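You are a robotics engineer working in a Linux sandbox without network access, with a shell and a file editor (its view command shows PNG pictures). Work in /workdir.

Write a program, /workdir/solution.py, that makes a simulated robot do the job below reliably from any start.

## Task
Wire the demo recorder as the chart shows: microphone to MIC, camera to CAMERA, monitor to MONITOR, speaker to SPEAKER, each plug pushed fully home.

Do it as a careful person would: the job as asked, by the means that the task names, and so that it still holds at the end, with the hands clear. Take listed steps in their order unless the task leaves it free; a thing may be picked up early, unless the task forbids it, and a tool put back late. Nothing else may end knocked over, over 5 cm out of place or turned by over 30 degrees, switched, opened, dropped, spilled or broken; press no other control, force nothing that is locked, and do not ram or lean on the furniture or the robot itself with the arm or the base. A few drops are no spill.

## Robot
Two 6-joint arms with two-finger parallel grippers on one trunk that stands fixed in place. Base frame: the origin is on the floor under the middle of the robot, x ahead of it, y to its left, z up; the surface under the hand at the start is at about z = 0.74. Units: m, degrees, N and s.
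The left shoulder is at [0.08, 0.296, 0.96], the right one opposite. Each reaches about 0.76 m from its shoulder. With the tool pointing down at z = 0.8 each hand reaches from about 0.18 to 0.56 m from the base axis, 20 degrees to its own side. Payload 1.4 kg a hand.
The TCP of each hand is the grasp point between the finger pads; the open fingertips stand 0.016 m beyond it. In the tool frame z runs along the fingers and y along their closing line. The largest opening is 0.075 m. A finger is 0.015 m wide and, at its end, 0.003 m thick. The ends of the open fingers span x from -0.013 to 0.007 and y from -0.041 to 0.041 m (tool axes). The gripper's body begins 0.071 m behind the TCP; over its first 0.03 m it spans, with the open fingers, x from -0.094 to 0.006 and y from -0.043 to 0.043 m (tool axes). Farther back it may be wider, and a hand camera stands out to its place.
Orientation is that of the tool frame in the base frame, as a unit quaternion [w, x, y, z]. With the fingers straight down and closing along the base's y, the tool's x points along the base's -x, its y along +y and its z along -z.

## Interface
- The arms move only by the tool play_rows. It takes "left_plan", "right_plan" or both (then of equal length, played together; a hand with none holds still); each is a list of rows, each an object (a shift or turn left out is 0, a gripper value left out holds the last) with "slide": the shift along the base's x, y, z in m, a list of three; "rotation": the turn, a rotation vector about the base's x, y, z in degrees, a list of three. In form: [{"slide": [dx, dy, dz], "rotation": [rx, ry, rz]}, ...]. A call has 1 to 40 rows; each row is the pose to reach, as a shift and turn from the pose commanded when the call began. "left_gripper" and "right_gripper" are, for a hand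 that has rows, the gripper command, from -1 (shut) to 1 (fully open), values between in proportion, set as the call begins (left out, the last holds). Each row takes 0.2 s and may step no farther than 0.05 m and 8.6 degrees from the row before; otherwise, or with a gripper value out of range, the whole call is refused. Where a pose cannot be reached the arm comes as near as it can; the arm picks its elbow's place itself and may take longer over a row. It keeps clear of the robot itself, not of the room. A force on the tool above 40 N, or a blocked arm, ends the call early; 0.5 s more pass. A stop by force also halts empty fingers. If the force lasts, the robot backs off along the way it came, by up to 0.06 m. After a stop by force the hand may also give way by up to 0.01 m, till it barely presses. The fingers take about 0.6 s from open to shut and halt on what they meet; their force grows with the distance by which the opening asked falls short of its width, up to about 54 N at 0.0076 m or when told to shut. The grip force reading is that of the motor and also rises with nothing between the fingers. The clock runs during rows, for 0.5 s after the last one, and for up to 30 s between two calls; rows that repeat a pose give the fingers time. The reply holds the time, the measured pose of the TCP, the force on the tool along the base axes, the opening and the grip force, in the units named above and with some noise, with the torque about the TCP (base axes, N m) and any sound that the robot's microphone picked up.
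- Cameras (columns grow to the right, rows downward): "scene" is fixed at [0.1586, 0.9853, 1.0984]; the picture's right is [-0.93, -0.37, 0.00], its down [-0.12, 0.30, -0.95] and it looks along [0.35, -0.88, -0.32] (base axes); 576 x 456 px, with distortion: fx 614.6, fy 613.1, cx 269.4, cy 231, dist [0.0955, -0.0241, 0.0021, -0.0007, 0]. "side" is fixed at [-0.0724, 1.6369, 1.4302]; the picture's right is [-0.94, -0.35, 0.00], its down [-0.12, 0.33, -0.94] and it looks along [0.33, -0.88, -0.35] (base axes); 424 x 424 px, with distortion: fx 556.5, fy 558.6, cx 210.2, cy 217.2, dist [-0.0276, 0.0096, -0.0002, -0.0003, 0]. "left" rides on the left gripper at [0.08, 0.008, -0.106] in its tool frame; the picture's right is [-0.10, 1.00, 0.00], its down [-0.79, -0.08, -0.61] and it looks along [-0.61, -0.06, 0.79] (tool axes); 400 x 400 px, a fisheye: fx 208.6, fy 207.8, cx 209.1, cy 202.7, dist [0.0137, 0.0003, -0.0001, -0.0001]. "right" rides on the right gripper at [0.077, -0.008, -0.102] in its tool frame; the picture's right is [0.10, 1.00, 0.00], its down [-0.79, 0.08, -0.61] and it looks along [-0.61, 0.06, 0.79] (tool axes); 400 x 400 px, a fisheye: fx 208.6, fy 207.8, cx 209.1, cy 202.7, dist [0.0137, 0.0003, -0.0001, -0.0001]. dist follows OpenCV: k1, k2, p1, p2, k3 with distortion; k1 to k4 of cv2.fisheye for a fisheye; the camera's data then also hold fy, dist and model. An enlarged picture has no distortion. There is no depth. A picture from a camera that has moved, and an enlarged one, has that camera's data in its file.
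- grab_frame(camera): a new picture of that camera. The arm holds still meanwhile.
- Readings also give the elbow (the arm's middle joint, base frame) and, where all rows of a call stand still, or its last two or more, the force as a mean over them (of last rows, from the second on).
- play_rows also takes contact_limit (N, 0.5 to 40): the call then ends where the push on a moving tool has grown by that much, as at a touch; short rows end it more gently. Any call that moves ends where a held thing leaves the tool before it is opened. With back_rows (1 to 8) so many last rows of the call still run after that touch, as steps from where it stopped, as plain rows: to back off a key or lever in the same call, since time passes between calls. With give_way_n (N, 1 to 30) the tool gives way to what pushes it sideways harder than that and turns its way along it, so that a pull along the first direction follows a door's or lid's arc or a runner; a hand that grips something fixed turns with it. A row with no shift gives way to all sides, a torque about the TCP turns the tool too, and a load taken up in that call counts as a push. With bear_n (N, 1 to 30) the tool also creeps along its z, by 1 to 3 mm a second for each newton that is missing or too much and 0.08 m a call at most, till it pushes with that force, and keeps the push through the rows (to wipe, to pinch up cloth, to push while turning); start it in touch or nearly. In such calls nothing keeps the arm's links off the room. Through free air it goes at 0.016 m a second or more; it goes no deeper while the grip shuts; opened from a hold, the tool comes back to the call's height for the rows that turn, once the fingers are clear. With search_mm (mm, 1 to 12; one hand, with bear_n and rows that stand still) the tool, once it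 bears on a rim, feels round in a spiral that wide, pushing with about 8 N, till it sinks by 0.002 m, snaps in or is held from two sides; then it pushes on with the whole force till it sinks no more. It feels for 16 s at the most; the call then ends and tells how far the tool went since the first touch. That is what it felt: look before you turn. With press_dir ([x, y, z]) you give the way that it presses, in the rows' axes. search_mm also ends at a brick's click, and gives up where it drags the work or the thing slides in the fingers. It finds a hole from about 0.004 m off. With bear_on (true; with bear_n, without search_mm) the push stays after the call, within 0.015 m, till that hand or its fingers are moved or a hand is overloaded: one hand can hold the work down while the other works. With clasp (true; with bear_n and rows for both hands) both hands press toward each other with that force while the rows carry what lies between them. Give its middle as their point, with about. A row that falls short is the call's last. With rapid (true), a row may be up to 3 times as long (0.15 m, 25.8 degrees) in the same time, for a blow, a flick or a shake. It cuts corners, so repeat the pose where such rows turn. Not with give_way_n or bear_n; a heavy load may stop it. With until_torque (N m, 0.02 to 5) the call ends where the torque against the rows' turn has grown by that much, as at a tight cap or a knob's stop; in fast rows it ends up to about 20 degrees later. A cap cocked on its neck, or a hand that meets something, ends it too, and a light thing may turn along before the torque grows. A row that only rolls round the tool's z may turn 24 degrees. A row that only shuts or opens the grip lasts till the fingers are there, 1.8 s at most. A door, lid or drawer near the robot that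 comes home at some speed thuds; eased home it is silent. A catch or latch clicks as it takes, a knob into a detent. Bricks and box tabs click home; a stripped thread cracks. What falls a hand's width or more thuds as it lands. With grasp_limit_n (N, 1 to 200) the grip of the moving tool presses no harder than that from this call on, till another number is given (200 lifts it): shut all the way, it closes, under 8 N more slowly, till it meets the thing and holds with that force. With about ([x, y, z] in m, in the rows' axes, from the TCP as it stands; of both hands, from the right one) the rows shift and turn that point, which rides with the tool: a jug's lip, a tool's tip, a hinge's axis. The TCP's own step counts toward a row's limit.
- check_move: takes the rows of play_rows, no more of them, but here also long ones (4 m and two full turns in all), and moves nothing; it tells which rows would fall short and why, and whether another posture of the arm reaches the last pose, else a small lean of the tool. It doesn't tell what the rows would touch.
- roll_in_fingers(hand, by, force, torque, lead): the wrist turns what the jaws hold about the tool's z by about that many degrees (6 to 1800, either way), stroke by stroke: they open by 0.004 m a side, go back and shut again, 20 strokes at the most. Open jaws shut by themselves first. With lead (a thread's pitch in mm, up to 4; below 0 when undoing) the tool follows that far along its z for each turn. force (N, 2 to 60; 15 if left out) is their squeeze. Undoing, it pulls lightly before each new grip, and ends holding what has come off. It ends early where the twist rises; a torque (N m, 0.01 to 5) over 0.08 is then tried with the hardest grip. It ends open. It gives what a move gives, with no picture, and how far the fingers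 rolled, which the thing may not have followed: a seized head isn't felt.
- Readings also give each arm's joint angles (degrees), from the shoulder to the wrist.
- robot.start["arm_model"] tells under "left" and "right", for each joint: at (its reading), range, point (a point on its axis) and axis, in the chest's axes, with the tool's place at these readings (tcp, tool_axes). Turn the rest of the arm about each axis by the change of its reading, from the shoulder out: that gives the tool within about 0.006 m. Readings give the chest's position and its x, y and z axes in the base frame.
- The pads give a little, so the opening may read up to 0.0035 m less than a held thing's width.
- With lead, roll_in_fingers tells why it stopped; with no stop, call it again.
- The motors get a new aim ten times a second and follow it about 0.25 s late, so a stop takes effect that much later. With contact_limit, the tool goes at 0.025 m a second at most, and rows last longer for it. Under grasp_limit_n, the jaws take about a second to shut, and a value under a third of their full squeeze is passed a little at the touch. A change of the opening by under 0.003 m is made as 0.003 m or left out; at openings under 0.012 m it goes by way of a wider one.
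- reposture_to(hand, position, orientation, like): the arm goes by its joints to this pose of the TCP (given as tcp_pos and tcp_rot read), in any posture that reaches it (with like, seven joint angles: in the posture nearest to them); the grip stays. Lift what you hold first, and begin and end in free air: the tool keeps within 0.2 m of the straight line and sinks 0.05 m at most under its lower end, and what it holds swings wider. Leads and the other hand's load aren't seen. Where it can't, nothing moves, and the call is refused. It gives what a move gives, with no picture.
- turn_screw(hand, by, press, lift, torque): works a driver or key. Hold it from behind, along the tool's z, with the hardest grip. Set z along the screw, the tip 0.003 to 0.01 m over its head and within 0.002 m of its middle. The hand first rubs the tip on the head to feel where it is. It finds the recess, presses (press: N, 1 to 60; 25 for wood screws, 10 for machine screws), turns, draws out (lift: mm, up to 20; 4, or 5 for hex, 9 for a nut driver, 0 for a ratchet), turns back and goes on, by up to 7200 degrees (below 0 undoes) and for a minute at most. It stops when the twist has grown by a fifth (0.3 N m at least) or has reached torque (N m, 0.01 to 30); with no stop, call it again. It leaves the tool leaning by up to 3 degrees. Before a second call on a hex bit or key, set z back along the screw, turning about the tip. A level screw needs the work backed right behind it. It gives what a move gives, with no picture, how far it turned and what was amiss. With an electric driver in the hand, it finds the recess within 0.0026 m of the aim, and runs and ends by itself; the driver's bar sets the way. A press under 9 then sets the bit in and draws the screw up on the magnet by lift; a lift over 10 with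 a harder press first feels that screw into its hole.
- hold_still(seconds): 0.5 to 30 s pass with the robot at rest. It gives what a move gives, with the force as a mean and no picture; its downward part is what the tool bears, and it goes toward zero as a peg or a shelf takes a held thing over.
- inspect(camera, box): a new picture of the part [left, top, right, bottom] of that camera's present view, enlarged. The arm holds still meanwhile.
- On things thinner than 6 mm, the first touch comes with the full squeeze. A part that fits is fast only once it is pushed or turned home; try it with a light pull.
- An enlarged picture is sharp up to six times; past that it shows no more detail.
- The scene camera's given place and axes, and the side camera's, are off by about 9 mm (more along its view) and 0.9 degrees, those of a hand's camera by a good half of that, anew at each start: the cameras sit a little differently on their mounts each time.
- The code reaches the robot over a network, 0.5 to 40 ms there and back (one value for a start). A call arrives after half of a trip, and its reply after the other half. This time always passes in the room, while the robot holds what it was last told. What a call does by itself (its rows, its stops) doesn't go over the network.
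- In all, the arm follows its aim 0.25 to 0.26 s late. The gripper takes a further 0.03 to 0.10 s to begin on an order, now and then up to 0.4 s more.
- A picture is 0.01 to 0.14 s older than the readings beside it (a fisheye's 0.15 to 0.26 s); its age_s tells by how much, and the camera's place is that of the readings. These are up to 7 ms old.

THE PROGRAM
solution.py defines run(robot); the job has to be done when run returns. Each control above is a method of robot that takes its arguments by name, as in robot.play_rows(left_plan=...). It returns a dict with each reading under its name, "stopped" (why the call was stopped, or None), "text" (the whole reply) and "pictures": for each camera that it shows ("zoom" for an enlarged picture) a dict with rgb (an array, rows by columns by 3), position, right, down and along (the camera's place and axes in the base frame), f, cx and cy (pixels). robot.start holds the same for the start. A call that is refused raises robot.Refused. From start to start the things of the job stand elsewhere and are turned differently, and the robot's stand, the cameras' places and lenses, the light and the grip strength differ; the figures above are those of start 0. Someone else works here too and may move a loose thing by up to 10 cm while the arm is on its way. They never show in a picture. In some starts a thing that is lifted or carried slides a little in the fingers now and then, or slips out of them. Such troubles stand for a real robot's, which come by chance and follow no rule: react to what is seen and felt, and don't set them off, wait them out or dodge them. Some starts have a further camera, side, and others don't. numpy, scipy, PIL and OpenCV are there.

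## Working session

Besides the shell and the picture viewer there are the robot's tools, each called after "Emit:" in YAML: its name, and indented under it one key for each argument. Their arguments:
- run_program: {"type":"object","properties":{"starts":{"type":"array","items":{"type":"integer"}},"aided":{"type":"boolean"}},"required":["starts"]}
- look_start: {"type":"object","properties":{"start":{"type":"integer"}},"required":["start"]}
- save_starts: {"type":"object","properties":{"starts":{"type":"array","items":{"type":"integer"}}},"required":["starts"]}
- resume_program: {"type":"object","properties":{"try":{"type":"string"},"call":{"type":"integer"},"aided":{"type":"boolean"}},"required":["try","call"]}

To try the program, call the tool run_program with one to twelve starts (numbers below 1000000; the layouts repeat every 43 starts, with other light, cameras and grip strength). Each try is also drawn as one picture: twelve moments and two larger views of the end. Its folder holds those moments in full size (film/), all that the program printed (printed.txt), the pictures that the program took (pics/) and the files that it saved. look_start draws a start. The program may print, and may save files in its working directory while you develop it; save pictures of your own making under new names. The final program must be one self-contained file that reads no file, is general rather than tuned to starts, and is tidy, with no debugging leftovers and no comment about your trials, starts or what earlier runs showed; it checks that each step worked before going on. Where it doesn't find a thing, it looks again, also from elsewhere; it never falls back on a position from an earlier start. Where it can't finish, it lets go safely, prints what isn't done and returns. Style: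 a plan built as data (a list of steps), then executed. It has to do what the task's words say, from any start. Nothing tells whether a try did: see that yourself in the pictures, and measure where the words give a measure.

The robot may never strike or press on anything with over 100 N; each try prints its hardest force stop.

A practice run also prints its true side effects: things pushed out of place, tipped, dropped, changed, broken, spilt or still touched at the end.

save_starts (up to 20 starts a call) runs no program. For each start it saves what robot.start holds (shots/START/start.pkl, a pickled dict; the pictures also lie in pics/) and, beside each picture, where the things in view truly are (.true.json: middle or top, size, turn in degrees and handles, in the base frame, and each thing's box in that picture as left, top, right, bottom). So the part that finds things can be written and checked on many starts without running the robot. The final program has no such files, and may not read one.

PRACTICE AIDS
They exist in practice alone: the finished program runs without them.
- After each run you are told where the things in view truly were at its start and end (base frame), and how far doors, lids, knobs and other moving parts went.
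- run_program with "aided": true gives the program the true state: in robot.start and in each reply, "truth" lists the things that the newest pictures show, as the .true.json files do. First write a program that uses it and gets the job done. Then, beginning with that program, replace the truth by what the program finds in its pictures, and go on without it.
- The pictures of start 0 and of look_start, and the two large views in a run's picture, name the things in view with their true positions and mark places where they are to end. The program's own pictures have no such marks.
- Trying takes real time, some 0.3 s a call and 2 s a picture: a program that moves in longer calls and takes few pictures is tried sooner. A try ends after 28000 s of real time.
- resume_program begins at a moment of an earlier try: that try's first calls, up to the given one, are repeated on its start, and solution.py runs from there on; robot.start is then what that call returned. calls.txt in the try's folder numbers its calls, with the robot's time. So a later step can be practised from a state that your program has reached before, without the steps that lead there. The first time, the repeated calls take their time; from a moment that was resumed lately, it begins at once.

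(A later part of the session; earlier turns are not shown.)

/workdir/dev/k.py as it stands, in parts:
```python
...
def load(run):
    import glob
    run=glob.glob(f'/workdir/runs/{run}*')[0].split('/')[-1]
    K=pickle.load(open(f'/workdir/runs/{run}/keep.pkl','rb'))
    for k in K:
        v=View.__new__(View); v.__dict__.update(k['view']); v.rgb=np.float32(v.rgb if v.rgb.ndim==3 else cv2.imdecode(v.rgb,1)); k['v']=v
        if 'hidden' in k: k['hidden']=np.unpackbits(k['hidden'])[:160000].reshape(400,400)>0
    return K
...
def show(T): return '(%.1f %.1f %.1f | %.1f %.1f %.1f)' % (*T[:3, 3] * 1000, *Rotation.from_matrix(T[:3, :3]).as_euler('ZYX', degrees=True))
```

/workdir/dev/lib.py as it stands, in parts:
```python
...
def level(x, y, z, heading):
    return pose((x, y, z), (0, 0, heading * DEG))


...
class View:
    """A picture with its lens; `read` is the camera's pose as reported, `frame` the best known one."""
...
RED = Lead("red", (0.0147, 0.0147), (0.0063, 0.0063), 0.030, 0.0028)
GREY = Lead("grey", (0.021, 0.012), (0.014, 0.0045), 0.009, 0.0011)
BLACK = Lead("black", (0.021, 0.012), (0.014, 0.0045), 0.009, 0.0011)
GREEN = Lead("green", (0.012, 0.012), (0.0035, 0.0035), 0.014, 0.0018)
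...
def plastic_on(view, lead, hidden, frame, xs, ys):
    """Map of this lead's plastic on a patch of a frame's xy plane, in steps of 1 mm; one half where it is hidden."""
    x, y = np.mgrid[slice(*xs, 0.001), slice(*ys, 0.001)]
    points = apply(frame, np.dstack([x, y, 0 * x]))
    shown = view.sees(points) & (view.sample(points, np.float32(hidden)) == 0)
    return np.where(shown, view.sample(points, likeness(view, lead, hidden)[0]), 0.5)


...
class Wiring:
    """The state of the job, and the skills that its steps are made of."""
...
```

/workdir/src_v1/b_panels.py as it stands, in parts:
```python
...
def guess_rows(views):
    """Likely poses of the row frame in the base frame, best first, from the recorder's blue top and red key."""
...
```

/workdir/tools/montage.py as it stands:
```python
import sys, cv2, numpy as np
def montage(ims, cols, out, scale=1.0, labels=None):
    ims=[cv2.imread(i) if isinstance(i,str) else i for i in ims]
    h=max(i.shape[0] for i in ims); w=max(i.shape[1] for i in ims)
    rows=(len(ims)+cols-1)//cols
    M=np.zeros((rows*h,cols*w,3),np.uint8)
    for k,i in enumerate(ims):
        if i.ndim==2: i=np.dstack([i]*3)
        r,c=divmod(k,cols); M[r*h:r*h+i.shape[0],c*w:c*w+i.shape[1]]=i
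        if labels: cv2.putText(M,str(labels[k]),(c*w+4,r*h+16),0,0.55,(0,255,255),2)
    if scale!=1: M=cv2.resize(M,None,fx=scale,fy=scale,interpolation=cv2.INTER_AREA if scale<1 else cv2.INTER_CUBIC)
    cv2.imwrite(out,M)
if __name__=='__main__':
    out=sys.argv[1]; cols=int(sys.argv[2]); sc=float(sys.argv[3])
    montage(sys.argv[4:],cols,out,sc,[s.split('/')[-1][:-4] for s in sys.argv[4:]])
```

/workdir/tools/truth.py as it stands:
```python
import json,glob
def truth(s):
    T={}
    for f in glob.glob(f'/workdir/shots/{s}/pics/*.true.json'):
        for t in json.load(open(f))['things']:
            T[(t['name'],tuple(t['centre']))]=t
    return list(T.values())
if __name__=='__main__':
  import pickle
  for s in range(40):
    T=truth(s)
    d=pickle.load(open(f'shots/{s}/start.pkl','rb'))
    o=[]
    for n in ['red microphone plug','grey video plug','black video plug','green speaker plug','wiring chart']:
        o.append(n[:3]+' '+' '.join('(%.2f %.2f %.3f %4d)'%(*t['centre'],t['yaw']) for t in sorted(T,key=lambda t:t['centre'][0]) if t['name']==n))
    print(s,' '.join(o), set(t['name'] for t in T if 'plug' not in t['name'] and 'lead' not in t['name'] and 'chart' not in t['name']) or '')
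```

View /workdir/out/m1.png

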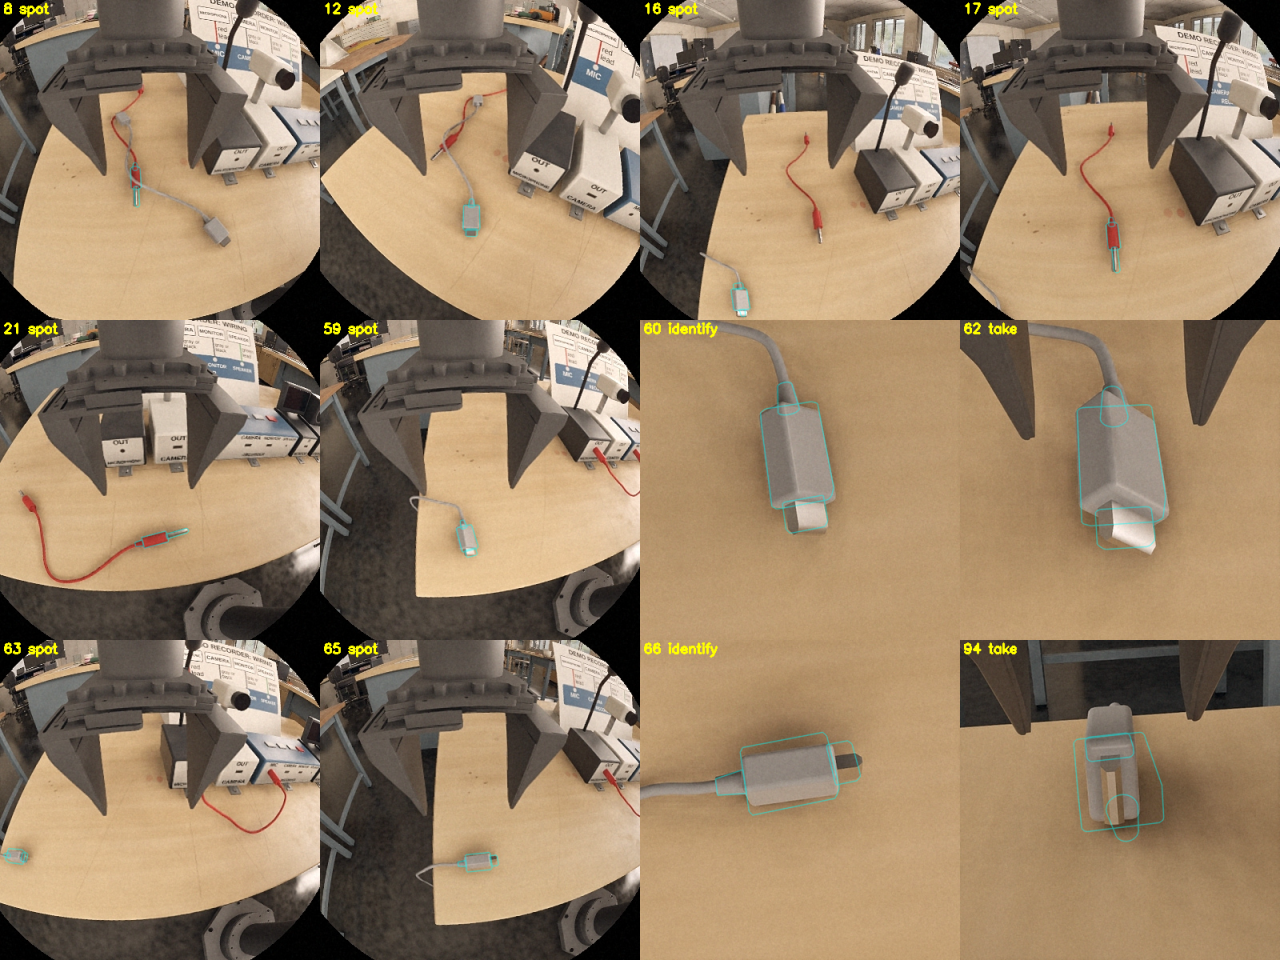

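```bash
cd /workdir && cat dev/lay.py; cat dev/replay.py; cat dev/k.py; ls dev out | head -80
```

```text
import sys; sys.path[:0]=['/workdir/tools','/workdir/dev']
from truth import truth
import numpy as np, cv2, pickle
N=dict(red='red microphone',grey='grey video',black='black video',green='green speaker')
def leads(s):
    T=truth(s); out={}
    for c,n in N.items():
        P=sorted({tuple(t['centre']):t for t in T if t['name']==n+' plug'}.values(),key=lambda t:np.hypot(*t['centre'][:2]))
        L=[t for t in T if t['name']==n+' lead']
        if not L or not P: continue
        cs=np.array(L[0]['corners'])[[0,2],:2]; cs=cs[np.argsort(np.linalg.norm(cs,axis=1))]; m=np.array(L[0]['centre'])
        u=(cs[1]-cs[0])/np.linalg.norm(cs[1]-cs[0]); nrm=np.array([-u[1],u[0]]); A=1.75*(m[:2]-cs.mean(0))@nrm
        t=np.linspace(0,1,60)[:,None]
        cab=cs[0]+t*(cs[1]-cs[0])+A*np.sin(np.pi*t)**2*nrm
        out[c]=dict(cable=cab,near=cs[0]-u*np.linspace(0.008,0.042,8)[:,None],far=cs[1]+u*np.linspace(0.008,0.042,8)[:,None],z=m[2],u=u,top=L[0]['top_z'])
    return out
def dist(a,b): return np.linalg.norm(a[:,None]-b[None],axis=2).min()
W=dict(red=7.4,grey=10.5,black=10.5,green=6)
if __name__=='__main__':
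    col=dict(red=(0,0,255),grey=(150,150,150),black=(0,0,0),green=(0,160,0)); ims=[]
    for s in range(43):
        D=leads(s); line='%2d'%s; im=np.full((150,300,3),255,np.uint8)
        px=lambda p:np.int32(np.c_[150-p[:,1]*220,150-(p[:,0]-0.15)*220])
        for c,d in D.items():
            cv2.polylines(im,[px(d['cable'])],False,col[c],1,cv2.LINE_AA)
            for e in('near','far'): cv2.polylines(im,[px(d[e])],False,col[c],3,cv2.LINE_AA)
        cv2.putText(im,str(s),(140,20),0,0.6,(255,0,0),2); cv2.rectangle(im,(0,0),(299,149),(200,200,200)); ims.append(im)
        for a,b in(('red','grey'),('black','green')):
            if a not in D or b not in D: line+=' ?'; continue
            A,B=D[a],D[b]; allB=np.vstack([B['cable'],B['near'],B['far']]); allA=np.vstack([A['cable'],A['near'],A['far']])
            line+=' | %s gap %3.0f other %3.0f cross %d z %.3f %.3f'%(a[:3],dist(A['near'],allB)*1e3-W[a]-2,dist(B['near'],allA)*1e3-W[b]-2,dist(allA,allB)<0.004,A['z'],B['z'])
        if ' 1 z' in line or min(int(x.split()[0]) for x in line.split('gap')[1:])<20: print(line)
    ims+=[ims[0]*0+255]*(45-len(ims))
    cv2.imwrite('/workdir/out/m1.png',np.vstack([np.hstack(ims[k:k+5]) for k in range(0,45,5)]))
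# offline: rebuild an Arm from a snapshot and the pictures of a run
from k import *
import glob, json
from PIL import Image
def rundir(run): return glob.glob(f'/workdir/runs/{run}*')[0]
def picture(path):
    d=json.load(open(path[:-4]+'.json')); d=d.get('camera',d) if isinstance(d.get('camera'),dict) else d
    d=dict(d); d['rgb']=np.array(Image.open(path).convert('RGB')); return d
def arm_from(run,snap,name):
    d=pickle.load(open(rundir(run)+f'/snap_{snap}.pkl','rb')); v=d['arms'][name]
    c=Chain.__new__(Chain); c.__dict__.update(v['chain']); v['chain']=c
    a=Arm.__new__(Arm); a.__dict__.update(v); return a
def shots(run):
    log=pickle.load(open(rundir(run)+'/log.pkl','rb'))
    calls=[i for i,l in enumerate(log) if l and l[0] in('grab_frame','inspect')]
    pics=[p for p in sorted(glob.glob(rundir(run)+'/pics/*.png')) if not p.split('/')[-1].startswith('000')]
    return log,dict(zip(calls,pics[-len(calls):]))
import sys, pickle; sys.path[:0]=['/workdir/dev','/workdir/tools']
import numpy as np, cv2
from lib import *
from montage import montage
np.set_printoptions(suppress=True, linewidth=170, precision=2)
def load(run):
    import glob
    run=glob.glob(f'/workdir/runs/{run}*')[0].split('/')[-1]
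    K=pickle.load(open(f'/workdir/runs/{run}/keep.pkl','rb'))
    for k in K:
        v=View.__new__(View); v.__dict__.update(k['view']); v.rgb=np.float32(v.rgb if v.rgb.ndim==3 else cv2.imdecode(v.rgb,1)); k['v']=v
        if 'hidden' in k: k['hidden']=np.unpackbits(k['hidden'])[:160000].reshape(400,400)>0
    return K
def bgr(v): return np.ascontiguousarray(np.uint8(np.clip(v.rgb if hasattr(v,'rgb') else v,0,255))[...,::-1])
def draw_plug(im,v,lead,P,col=(255,255,0)):
    for s in plug_solids(lead):
        h=cv2.convexHull(np.int32(v.project(apply(P,s))*16)); cv2.polylines(im,[h],True,col,1,cv2.LINE_AA,shift=4)
    return im
def hid(k,margin=0.002):
    v=k['v']; tool=v.frame@inverse(k['mount'])
    return v.cover(apply(tool,s) for s in hand_solids(k['opening'],margin))
def show(T): return '(%.1f %.1f %.1f | %.1f %.1f %.1f)' % (*T[:3, 3] * 1000, *Rotation.from_matrix(T[:3, :3]).as_euler('ZYX', degrees=True))
dev:
_resume.py
aims.py
base.py
common.py
e1.py
e2.py
e3.py
e4.py
e5.py
err1.py
err2.py
err3.py
fric.py
harness.py
k.py
lay.py
lib.py
map1.py
map2.py
map3.py
map4.py
map5.py
map6.py
moved.py
panel.py
replay.py
t_aside.py
t_blk.py
t_box.py
t_find.py
t_half.py
t_load.py
t_meas.py
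t_meas2.py
t_pin.py
t_plug.py
t_reg.py
t_res.py
t_row.py
t_way.py
trace.py
v.py
x1.py

out:
a.png
err1.pkl
face.png
fric.pkl
m1.png
m2.png
map2.pkl
map4.pkl
map6.pkl
rows.pkl
```

```bash
cd /workdir && python3 dev/lay.py; cat dev/t_aside.py; python3 - <<'E'
import sys; sys.path[:0]=['/workdir/tools','/workdir/dev']
from truth import truth
for t in truth(37): print(t['name'], t.get('centre'), t.get('size'))
E
```

```text
 1 | red gap 135 other 140 cross 0 z 0.744 0.743 | bla gap 139 other 116 cross 1 z 0.743 0.743
 3 | red gap  94 other   5 cross 1 z 0.744 0.744 | bla gap  66 other  83 cross 0 z 0.743 0.743
 4 | red gap  56 other  54 cross 0 z 0.744 0.743 | bla gap  18 other  89 cross 0 z 0.743 0.744
 5 | red gap  53 other  67 cross 0 z 0.744 0.743 | bla gap  11 other  79 cross 1 z 0.744 0.743
 6 | red gap  72 other  51 cross 0 z 0.744 0.743 | bla gap  -9 other  65 cross 1 z 0.743 0.743
 9 | red gap  67 other  72 cross 0 z 0.744 0.743 | bla gap -10 other 100 cross 1 z 0.743 0.745
13 | red gap  42 other  34 cross 0 z 0.744 0.743 | bla gap   7 other  62 cross 1 z 0.745 0.743
15 | red gap  71 other  68 cross 0 z 0.744 0.743 | bla gap  80 other  27 cross 1 z 0.744 0.743
18 | red gap  57 other  45 cross 0 z 0.744 0.743 | bla gap  -3 other 113 cross 1 z 0.744 0.743
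19 | red gap  77 other  74 cross 0 z 0.744 0.743 | bla gap  39 other  74 cross 1 z 0.743 0.745
21 | red gap  90 other  88 cross 0 z 0.744 0.743 | bla gap  30 other  63 cross 1 z 0.749 0.743
22 | red gap  50 other  63 cross 1 z 0.745 0.743 | bla gap   4 other  84 cross 1 z 0.749 0.743
23 | red gap  48 other  82 cross 1 z 0.744 0.744 | bla gap 124 other 128 cross 0 z 0.743 0.743
25 | red gap  35 other  46 cross 1 z 0.745 0.744 | bla gap -11 other  45 cross 1 z 0.743 0.748
27 | red gap  41 other -11 cross 1 z 0.746 0.743 | bla gap 127 other 140 cross 0 z 0.743 0.743
30 | red gap  74 other  18 cross 1 z 0.744 0.745 | bla gap  30 other  67 cross 0 z 0.743 0.743
34 | red gap  63 other -10 cross 1 z 0.749 0.743 | bla gap  53 other  79 cross 0 z 0.748 0.743
37 | red gap  -9 other 101 cross 1 z 0.744 0.750 | bla gap  65 other  75 cross 0 z 0.743 0.743
40 | red gap  94 other  19 cross 1 z 0.744 0.750 | bla gap 113 other 115 cross 0 z 0.743 0.743
41 | red gap 121 other 120 cross 0 z 0.744 0.743 | bla gap  -9 other 117 cross 1 z 0.743 0.743
from replay import *
for run,name in(('025_start4','right'),('025_start9','right'),('025_start11','right'),('025_start4','left'),('025_start9','left')):
  arm=arm_from(run,'SPEAKER',name)
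  for lane in(0.53,0.36):
    lane*=arm.side; x,y=-0.1,0.3*arm.side; rise=arm.side*0.35; way=[]; o=''
    for place in ((x + 0.02, (y + rise) / 2, 0.15), (0.02, rise, 0.31), (0.08, lane, 0.31), (0.04, lane, 0.22),(-0.04, lane, 0.11), (-0.13, lane, 0.04)):
        ps=[p for p in (-24,-12,0,12,24,36) if arm.reach(grip_pose(*place, arm.azimuth(place) * np.clip(place[2] / 0.3, 0, 1), p),spare=0.004) is not None]
        o+=' %s'%ps[:1]
        if ps: way.append(grip_pose(*place, arm.azimuth(place) * np.clip(place[2] / 0.3, 0, 1), ps[0]))
    print(run,name,lane,o,arm.route(way,0.016) is not None)
red microphone lead [0.591, 0.556, 0.744] None
red microphone plug [0.446, 0.541, 0.747] [0.015, 0.015, 0.072]
red microphone plug [0.731, 0.517, 0.747] [0.015, 0.015, 0.072]
grey video lead [0.469, 0.523, 0.75] None
grey video plug [0.362, 0.44, 0.746] [0.021, 0.012, 0.051]
grey video plug [0.6, 0.561, 0.746] [0.021, 0.012, 0.051]
black video lead [0.493, -0.321, 0.743] None
black video plug [0.358, -0.329, 0.746] [0.021, 0.012, 0.051]
black video plug [0.616, -0.263, 0.746] [0.021, 0.012, 0.051]
green speaker lead [0.47, -0.258, 0.743] None
green speaker plug [0.333, -0.247, 0.746] [0.012, 0.012, 0.056]
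green speaker plug [0.603, -0.219, 0.746] [0.012, 0.012, 0.056]
```

View /workdir/out/m1.png

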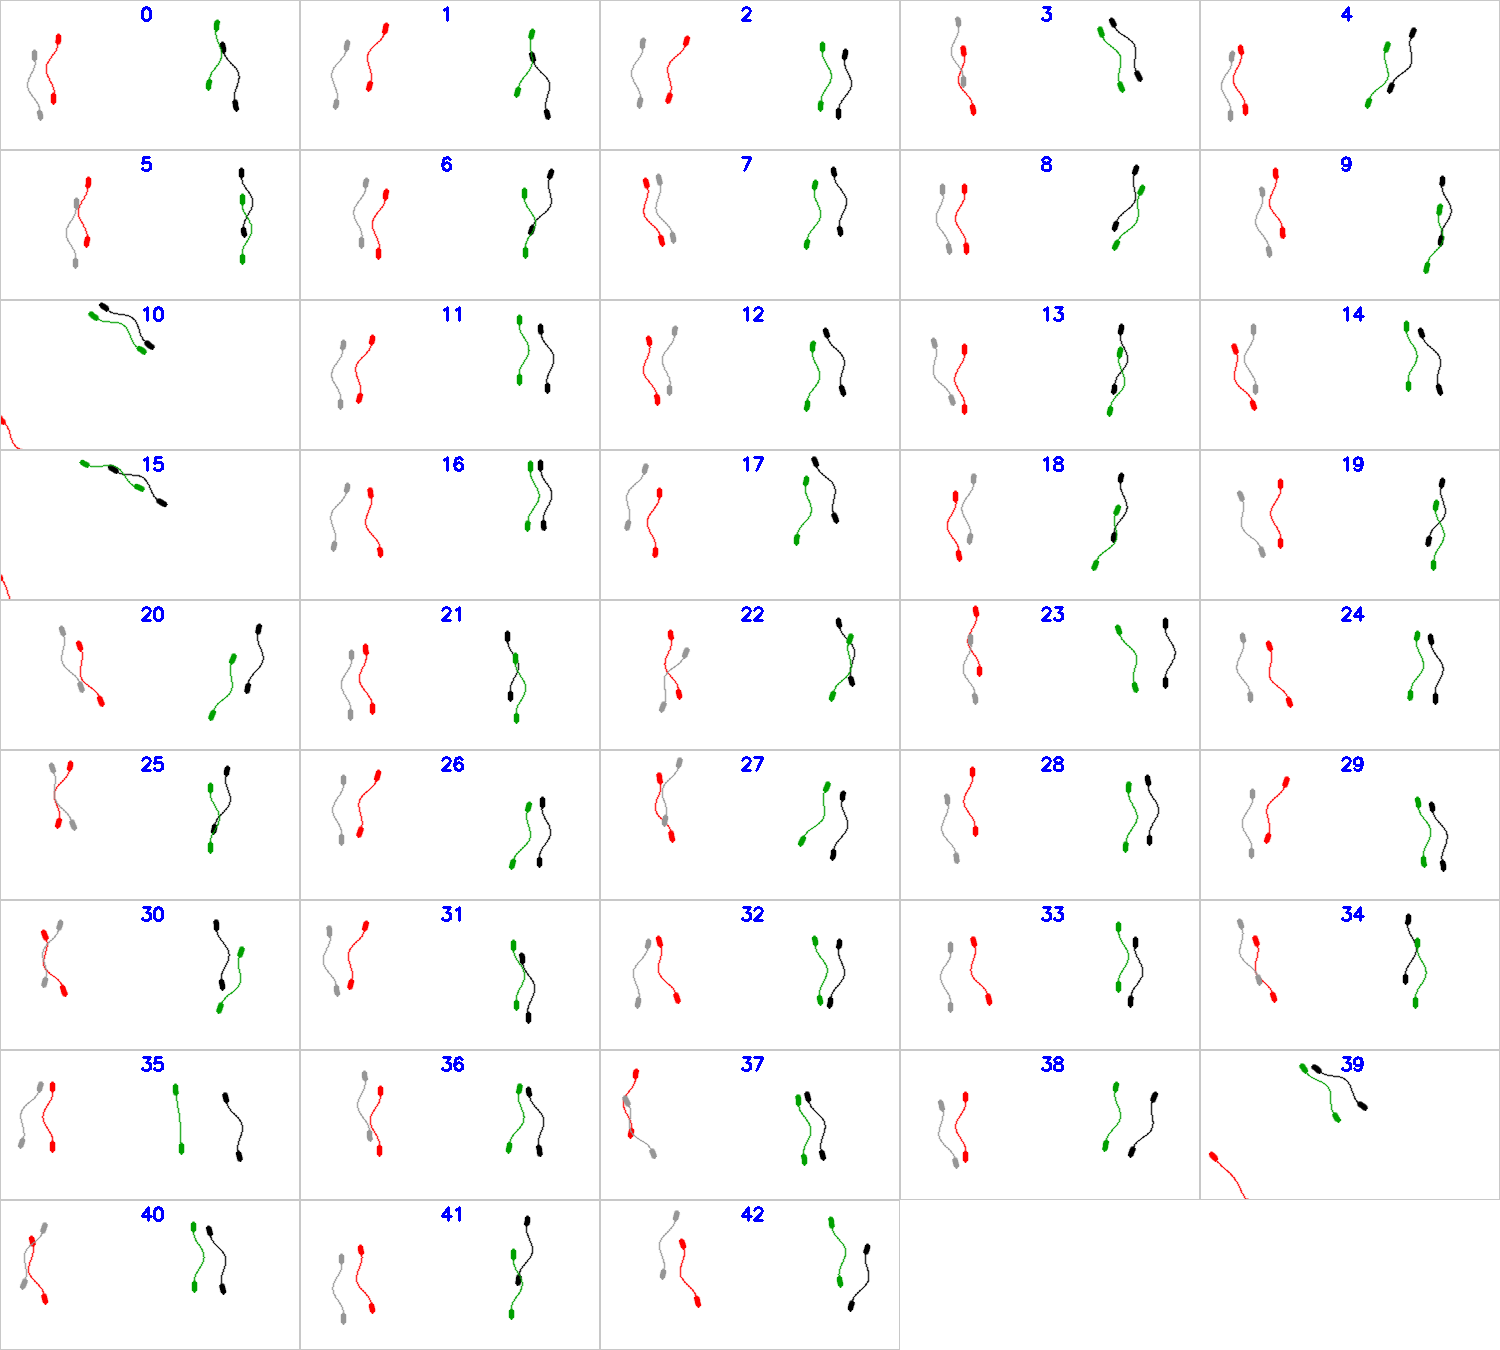

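```bash
cd /workdir && cat > dev/t_cross.py <<'E'
from k import *
import glob,re
L={'red':RED,'grey':GREY,'black':BLACK,'green':GREEN}
ims=[];lab=[]
for d in sorted(glob.glob('/workdir/runs/02[456]_start*')):
    run=d.split('/')[-1]; K=load(run); T=open(d+'/trace.txt').read()
    for a,b in(('red','grey'),('black','green')):
        i=next((i for i,k in enumerate(K) if k['tag']=='identify' and k['lead']==a),None)
        if i is None: continue
        j=max(j for j in range(i) if K[j]['tag']=='spot'); k=K[j]; v=k['v']; P=k['P']
        fr=level(0,P[1,3],0.003,0); xs,ys=(-0.15,0.25),(-0.12,0.12)
        A,B=(plastic_on(v,L[c],k['hidden'],fr,xs,ys) for c in(a,b))
        im=np.uint8(np.dstack([B,B,A])*255)[::-1,::-1]
        ims.append(np.ascontiguousarray(im)); lab.append(run[9:]+a[:1])
montage(ims,13,'/workdir/out/m1.png',0.55,lab)
E
cd dev && python3 t_cross.py; cd ..; grep -c "in the way True" runs/026*/trace.txt | sed 's/runs.026_start//; s/.trace.txt//' | xargs
```

```text
4304:1 4306:1 4309:1 4318:1 4319:0 4321:0 4322:1 4325:1 4330:0 4334:0 4337:1 4341:1
```

View /workdir/out/m1.png

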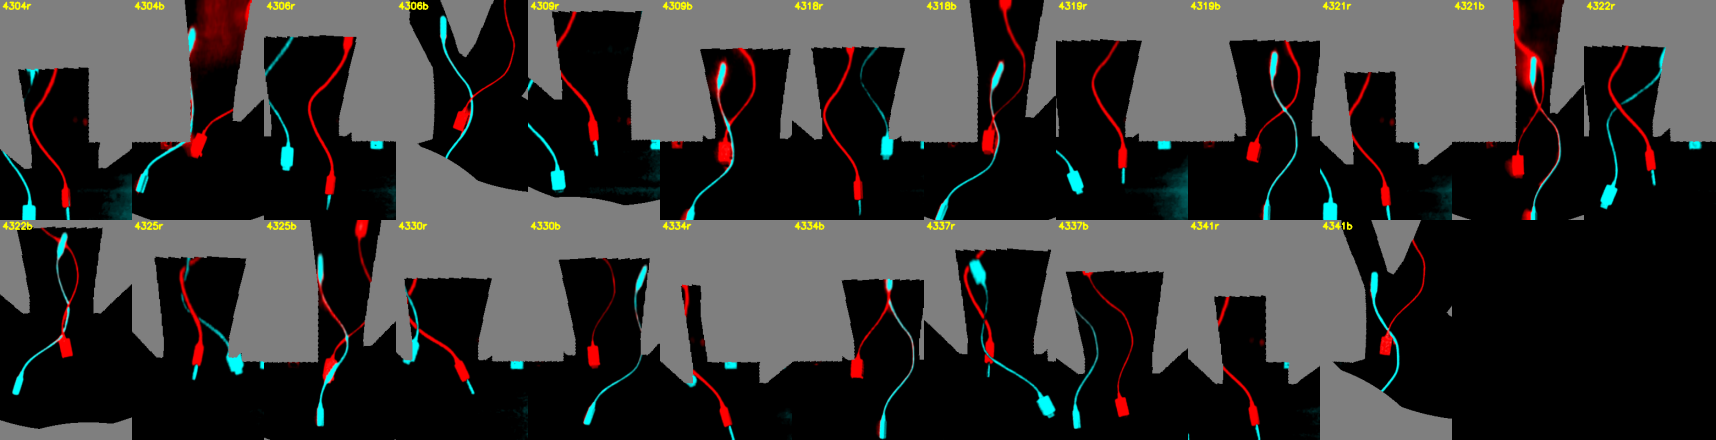

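```bash
cd /workdir && python3 - <<'E'
import sys,pickle; sys.path[:0]=['/workdir/tools','/workdir/dev']
from truth import truth
import numpy as np, cv2, glob
from montage import montage
ims=[]
for s in (10,15,39):
    print(s)
    seen=set()
    for t in truth(s):
        k=(t['name'],tuple(t.get('centre') or ()))
        if k in seen or t['name'].endswith('lead'): continue
        seen.add(k); print('  ',t['name'], t.get('centre'), t.get('yaw_deg',t.get('turn')))
    d=pickle.load(open(f'shots/{s}/start.pkl','rb'))
    print(d['left_tcp_pos'],d['right_tcp_pos'],d['chest position'],d['chest axes'],list(d['pictures']))
    for n in('scene','left','right'): ims.append(cv2.resize(np.uint8(d['pictures'][n]['rgb'])[...,::-1],(500,400)))
montage(ims,3,'out/m1.png',0.9,['']*9)
E
```

```text
10
   red microphone plug [0.102, 0.471, 0.747] None
   red microphone plug [0.294, 0.686, 0.747] None
   grey video plug [0.115, 0.559, 0.746] None
   grey video plug [0.236, 0.797, 0.746] None
   black video plug [0.628, 0.004, 0.746] None
   black video plug [0.8, 0.208, 0.746] None
   green speaker plug [0.603, 0.037, 0.746] None
   green speaker plug [0.76, 0.259, 0.746] None
[0.0711, 0.5722, 1.014] [0.2703, 0.0136, 0.9843] [0.0001, -0.0001, 0.9599] [[1.0, 0.0, 0.0], [0.0, 1.0, 0.0], [0.0, 0.0, 1.0]] ['scene', 'right', 'left', 'side']
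15
   red microphone plug [0.068, 0.486, 0.747] None
   red microphone plug [0.263, 0.698, 0.747] None
   grey video plug [0.001, 0.533, 0.746] None
   grey video plug [0.167, 0.742, 0.746] None
   black video plug [0.593, -0.054, 0.746] None
   black video plug [0.745, 0.166, 0.746] None
   green speaker plug [0.661, 0.05, 0.746] None
   green speaker plug [0.771, 0.299, 0.746] None
[0.1556, 0.5377, 0.9791] [0.3981, -0.3031, 0.8844] [-0.0, 0.0001, 0.96] [[1.0, 0.0, 0.0], [0.0, 1.0, 0.0], [0.0, 0.0, 1.0]] ['scene', 'right', 'left', 'side']
39
   red microphone plug [0.125, 0.451, 0.747] None
   red microphone plug [0.355, 0.625, 0.747] None
   grey video plug [-0.007, 0.568, 0.746] None
   grey video plug [0.131, 0.796, 0.746] None
   black video plug [0.577, -0.058, 0.746] None
   black video plug [0.745, 0.15, 0.746] None
   green speaker plug [0.523, 0.061, 0.746] None
   green speaker plug [0.75, 0.211, 0.746] None
   wiring chart [0.631, 0.502, 0.873] None
[0.2681, 0.3637, 0.982] [0.3166, -0.3477, 0.9789] [0.0001, -0.0001, 0.96] [[1.0, 0.0, 0.0], [0.0, 1.0, 0.0], [0.0, 0.0, 1.0]] ['scene', 'right', 'left', 'side']
```

View /workdir/out/m1.png

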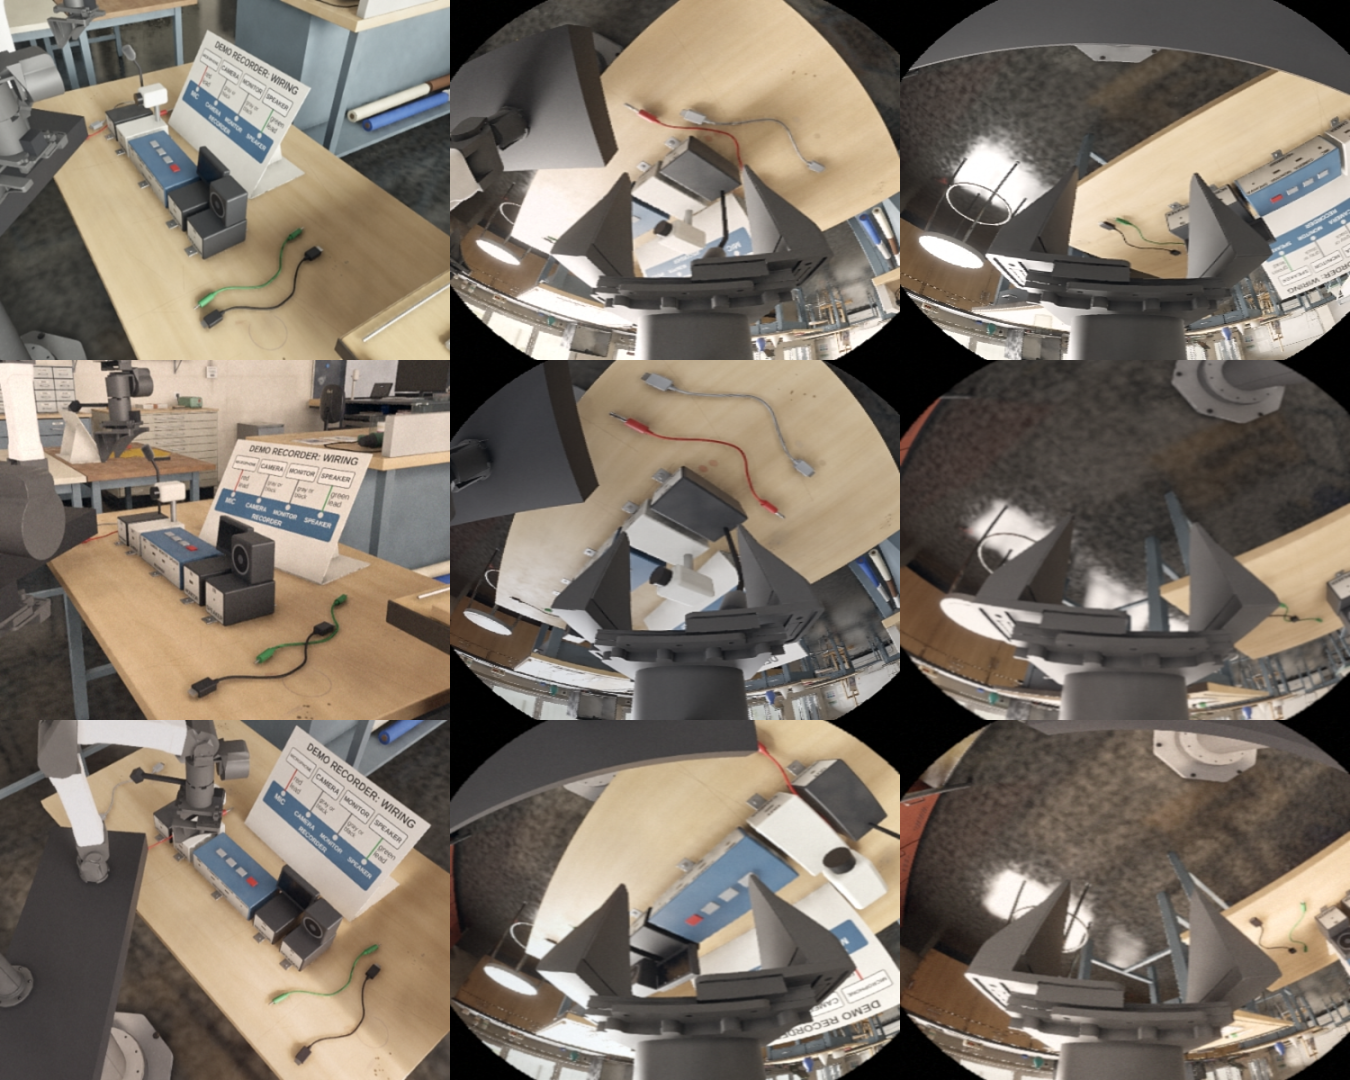

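```bash
cd /workdir && cat src/b_panels.py | sed -n 1,152p; cat > dev/t_turn.py <<'E'
from k import *
class R: pass
def job(s):
    r=R(); r.start=pickle.load(open(f'/workdir/shots/{s}/start.pkl','rb')); return Wiring(r)
if __name__=='__main__':
  for s in (10,15,39,53,58,82,96,101):
    j=job(s); views=[View(p) for n,p in j.readings['pictures'].items() if n!='side']
    print(s,s%43,[show(x) for x in guess_rows(views)[:2]])
E
cd dev; python3 t_turn.py
```

```text
# ---------------------------------------------------------------- the devices and their panels

# Letter metrics in thousandths of an em: advance, left and right edge of the ink.
GLYPHS = dict(A=(722, 25, 699), C=(722, 41, 692), D=(722, 67, 680), E=(667, 67, 628), H=(722, 67, 655),
              I=(278, 67, 211), K=(722, 67, 714), M=(833, 67, 766), N=(722, 67, 655), O=(778, 41, 736),
              P=(667, 67, 633), R=(722, 67, 703), S=(667, 29, 627), T=(611, 11, 599), U=(722, 60, 661))
# Lettering, in mm: text, y and z of its middle, em size.
UPPER, LOWER = 57.85, 13.65
WORDS = (("OUT", 255.3, UPPER, 11.8), ("MICROPHONE", 255.1, LOWER, 8.7), ("OUT", 166.3, UPPER, 11.8),
         ("CAMERA", 166.3, LOWER, 12.3), ("MIC", 84.3, UPPER, 11.7), ("CAMERA", 28.4, UPPER, 10.65),
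         ("MONITOR", -27.6, UPPER, 9.93), ("SPEAKER", -83.5, UPPER, 9.66), ("RECORDER", 0.45, LOWER, 10.48),
         ("IN", -165.4, UPPER, 12), ("MONITOR", -165.5, LOWER, 12.24), ("IN", -259.4, UPPER, 12),
         ("SPEAKER", -259.3, LOWER, 12.27))
# Sockets, in mm: y of the middle, width and height (equal for a round one).
SOCKETS = {"microphone": (255, 7.4, 7.4), "camera": (166, 15.2, 5.6), "MIC": (84, 7.4, 7.4),
           "CAMERA": (28, 15.2, 5.6), "MONITOR": (-28, 15.2, 5.6), "SPEAKER": (-84, 4.5, 4.5),
           "monitor": (-166, 15.2, 5.6), "speaker": (-260, 4.5, 4.5)}
INK_STEP, INK_LEFT, INK_TOP = 0.0002, 0.32, 0.07

Sighting = namedtuple("Sighting", "point ray spread")


def draw_panels():
    """The ink on the panels as one picture, and the landmarks in it (y, z, width, height)."""
    font, marks = ImageFont.load_default(200), []
    ink = np.zeros((700, 6400), np.float32)
    for text, y, z, em in WORDS:
        y = begin = y + sum(GLYPHS[letter][0] for letter in text) * em / 2000
        top, bottom = round(700 - 10 * z - 3.45 * em), round(700 - 10 * z + 3.45 * em)
        for letter in text:
            glyph = Image.new("L", (300, 300))
            ImageDraw.Draw(glyph).text((30, 10), letter, 255, font, stroke_width=6)
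            advance, first, last = np.array(GLYPHS[letter]) * em / 1000
            left, right = round(3200 - 10 * (y - first)), round(3200 - 10 * (y - last))
            ink[top:bottom, left:right] = cv2.resize(np.float32(glyph.crop(glyph.getbbox())) / 255,
                                                     (right - left, bottom - top), interpolation=cv2.INTER_AREA)
            y -= advance
        cuts = np.linspace(begin + 1.2, y - 1.2, max(1, round((begin - y) / 22)) + 1)
        marks += [((a + b) / 2, z, a - b, 0.69 * em + 3.4) for a, b in zip(cuts, cuts[1:])]
    up, across = np.ogrid[69.95:0:-0.1, 319.95:-320:-0.1]
    up = up - SOCKET_HEIGHT * 1000
    for y, width, height in SOCKETS.values():
        ink[np.hypot(across - y, up) < width / 2 if width == height
            else (abs(across - y) < width / 2) & (abs(up) < height / 2)] = 1
        marks.append((y, SOCKET_HEIGHT * 1000, width + 8, height + 8))
    return cv2.resize(ink, None, fx=0.5, fy=0.5, interpolation=cv2.INTER_AREA), np.array(marks) / 1000


INK, MARKS = draw_panels()


@functools.lru_cache(None)
def mark_picture(index, step, blur_y, blur_z):
    y, z, width, height = MARKS[index]
    column, row = (INK_LEFT - y) / INK_STEP - 0.5, (INK_TOP - z) / INK_STEP - 0.5
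    first = int(column) - 150
    soft = cv2.GaussianBlur(INK[:, first:first + 300], (0, 0), sigmaX=blur_y, sigmaY=blur_z)
    wide, high = int(width / 2 / step), int(height / 2 / step)
    rows, columns = np.mgrid[-high:high + 1, -wide:wide + 1] * step / INK_STEP
    return -cv2.remap(soft, np.float32(columns + column - first), np.float32(rows + row), cv2.INTER_LINEAR)


def match_marks(view, radius, hidden):
    """For each landmark in view: its place, the pixel's size there, and a map of how well it fits nearby."""
    grey = view.rgb.mean(2)
    for index, (y, z, _, _) in enumerate(MARKS):
        point = np.array([0, y, z])
        if view.frame[0, 3] > -0.02 or not view.sees(point, 6):
            continue
        pixels = view.project(point + [[0, 0, 0], [0, 0.001, 0], [0, 0, 0.001]])
        grain = 0.001 / np.linalg.norm(pixels[1:] - pixels[0], axis=1)
        if grain.max() > 0.0035 or hidden[int(pixels[0, 1]), int(pixels[0, 0])]:
            continue
        step = INK_STEP if grain.min() < 0.0004 and radius < 0.005 else 0.0005
        wanted = mark_picture(index, step, *np.maximum(1, np.round(0.8 * grain / INK_STEP)))
        high, wide = np.array(wanted.shape) // 2 + int(radius / step)
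        down, right = np.mgrid[-high:high + 1, -wide:wide + 1] * step
        seen = view.sample(point - np.dstack([0 * down, right, down]), grey)
        yield point, grain.min(), step, cv2.matchTemplate(seen, wanted, cv2.TM_CCOEFF_NORMED)


def best_shift(scores, step):
    """Height and place (as a shift on the panel) of a score map's peak; no height if it lies on the rim."""
    row, column = np.unravel_index(scores.argmax(), scores.shape)
    middle = len(scores) // 2
    if max(abs(row - middle), abs(column - middle)) == middle:
        return 0, np.zeros(3)
    fine = [(a - c) / (2 * (a - 2 * b + c) - 1e-9)
            for a, b, c in (scores[row, column - 1:column + 2], scores[row - 1:row + 2, column])]
    return scores[row, column], -step * np.array([0, column - middle + fine[0], row - middle + fine[1]])


def sight_marks(view, radius, hidden):
    found = []
    for point, grain, step, scores in match_marks(view, radius, hidden):
        score, shift = best_shift(scores, step)
        if score > 0.74:
            local = view.local(point + shift)
            found.append(Sighting(point, unit(local), np.hypot(0.00012, 0.17 * grain) / np.linalg.norm(local)))
    return found


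def common_shift(view, radius, hidden):
    """The shift on the panel that most landmarks agree on, with the strength of that agreement."""
    votes = np.zeros((2 * int(radius / 0.0005) + 1,) * 2, np.float32)
    for point, _, step, scores in match_marks(view, radius, hidden):
        aside = abs(point[1] - view.frame[1, 3])
        slack = 2 * int((0.001 + 0.05 * aside) / step) + 1
        votes += cv2.dilate(np.clip(scores - 0.45, 0, 1) ** 2, np.ones((slack, slack))) / (1 + (aside / 0.15) ** 2)
    return best_shift(cv2.GaussianBlur(votes, (0, 0), 1.5), 0.0005)


def sighting_errors(camera, sightings):
    points, rays, spreads = (np.array(part) for part in zip(*sightings))
    return (unit(apply(inverse(camera), points)) - rays) / spreads[:, None]


def guess_rows(views):
    """Likely poses of the row frame in the base frame, best first, from the recorder's blue top and red key."""
    step, half = 0.005, 36
    x, y = np.mgrid[-0.15:0.85:step, -0.8:0.8:step]
    plane = np.dstack([x, y, np.full_like(x, BENCH_HEIGHT + 0.069)])
    layers = []
    for view in views:
        red, green, blue = np.log(cv2.GaussianBlur(view.rgb, (0, 0), 0.8) + 12).transpose(2, 0, 1)
        shown = view.sees(plane)
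        layers.append([shown * view.sample(plane, np.float32(np.clip(tint, 0, 1)))
                       for tint in ((blue - red - 0.15) / 0.25, (red - np.maximum(green, blue) - 0.45) / 0.3)])
    offsets = np.dstack(np.mgrid[-half:half + 1, -half:half + 1] * step)
    guesses = []
    for heading in range(-75, 76, 3):
        ahead, aside = (offsets @ level(0, 0, 0, heading)[:2, :2] - (0.055, 0)).transpose(2, 0, 1)
        top = (abs(ahead) < 0.055) & (abs(aside) < 0.115)
        rim = (abs(ahead) < 0.085) & (abs(aside) < 0.15) & ~top
        key = np.uint8((abs(ahead) < 0.015) & (abs(aside + 0.06) < 0.015))
        shape = np.float32(top / top.sum() - rim / rim.sum())
        score = sum(cv2.dilate(np.float32(np.maximum(0, cv2.filter2D(np.float32(blue), -1, shape))
                                          * (1 + cv2.dilate(np.float32(red), key).clip(0))), np.ones((3, 3)))
                    for blue, red in layers)
        score = cv2.GaussianBlur(score, (0, 0), 1.5)
        facing = x * np.cos(heading * DEG) + y * np.sin(heading * DEG)
        score *= (facing > 0.3) & (np.hypot(x, y) < 0.62)
        best = np.unravel_index(score.argmax(), score.shape)
        guesses.append((score[best], x[best], y[best], heading))
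    rows = []
    for score, *place, heading in sorted(guesses, reverse=True):
        row = level(*place, BENCH_HEIGHT, heading)
        if score > 0.15 and all(np.linalg.norm(gap(row, other) * [1, 1, 1, 0, 0, 0.2]) > 0.04 for other in rows):
            rows.append(row)
    return rows[:4]
10 10 ['(350.0 330.0 740.0 | 45.0 0.0 0.0)', '(355.0 315.0 740.0 | 57.0 0.0 0.0)']
15 15 ['(380.0 300.0 740.0 | 48.0 0.0 0.0)', '(375.0 315.0 740.0 | 36.0 0.0 0.0)']
39 39 ['(385.0 305.0 740.0 | 45.0 0.0 0.0)', '(370.0 325.0 740.0 | 54.0 0.0 0.0)']
53 10 ['(350.0 325.0 740.0 | 51.0 0.0 0.0)', '(355.0 310.0 740.0 | 63.0 0.0 0.0)']
58 15 []
82 39 ['(375.0 355.0 740.0 | 42.0 0.0 0.0)', '(385.0 345.0 740.0 | 54.0 0.0 0.0)']
96 10 ['(390.0 370.0 740.0 | 45.0 0.0 0.0)', '(385.0 380.0 740.0 | 33.0 0.0 0.0)']
101 15 ['(365.0 345.0 740.0 | 45.0 0.0 0.0)', '(370.0 335.0 740.0 | 57.0 0.0 0.0)']
```

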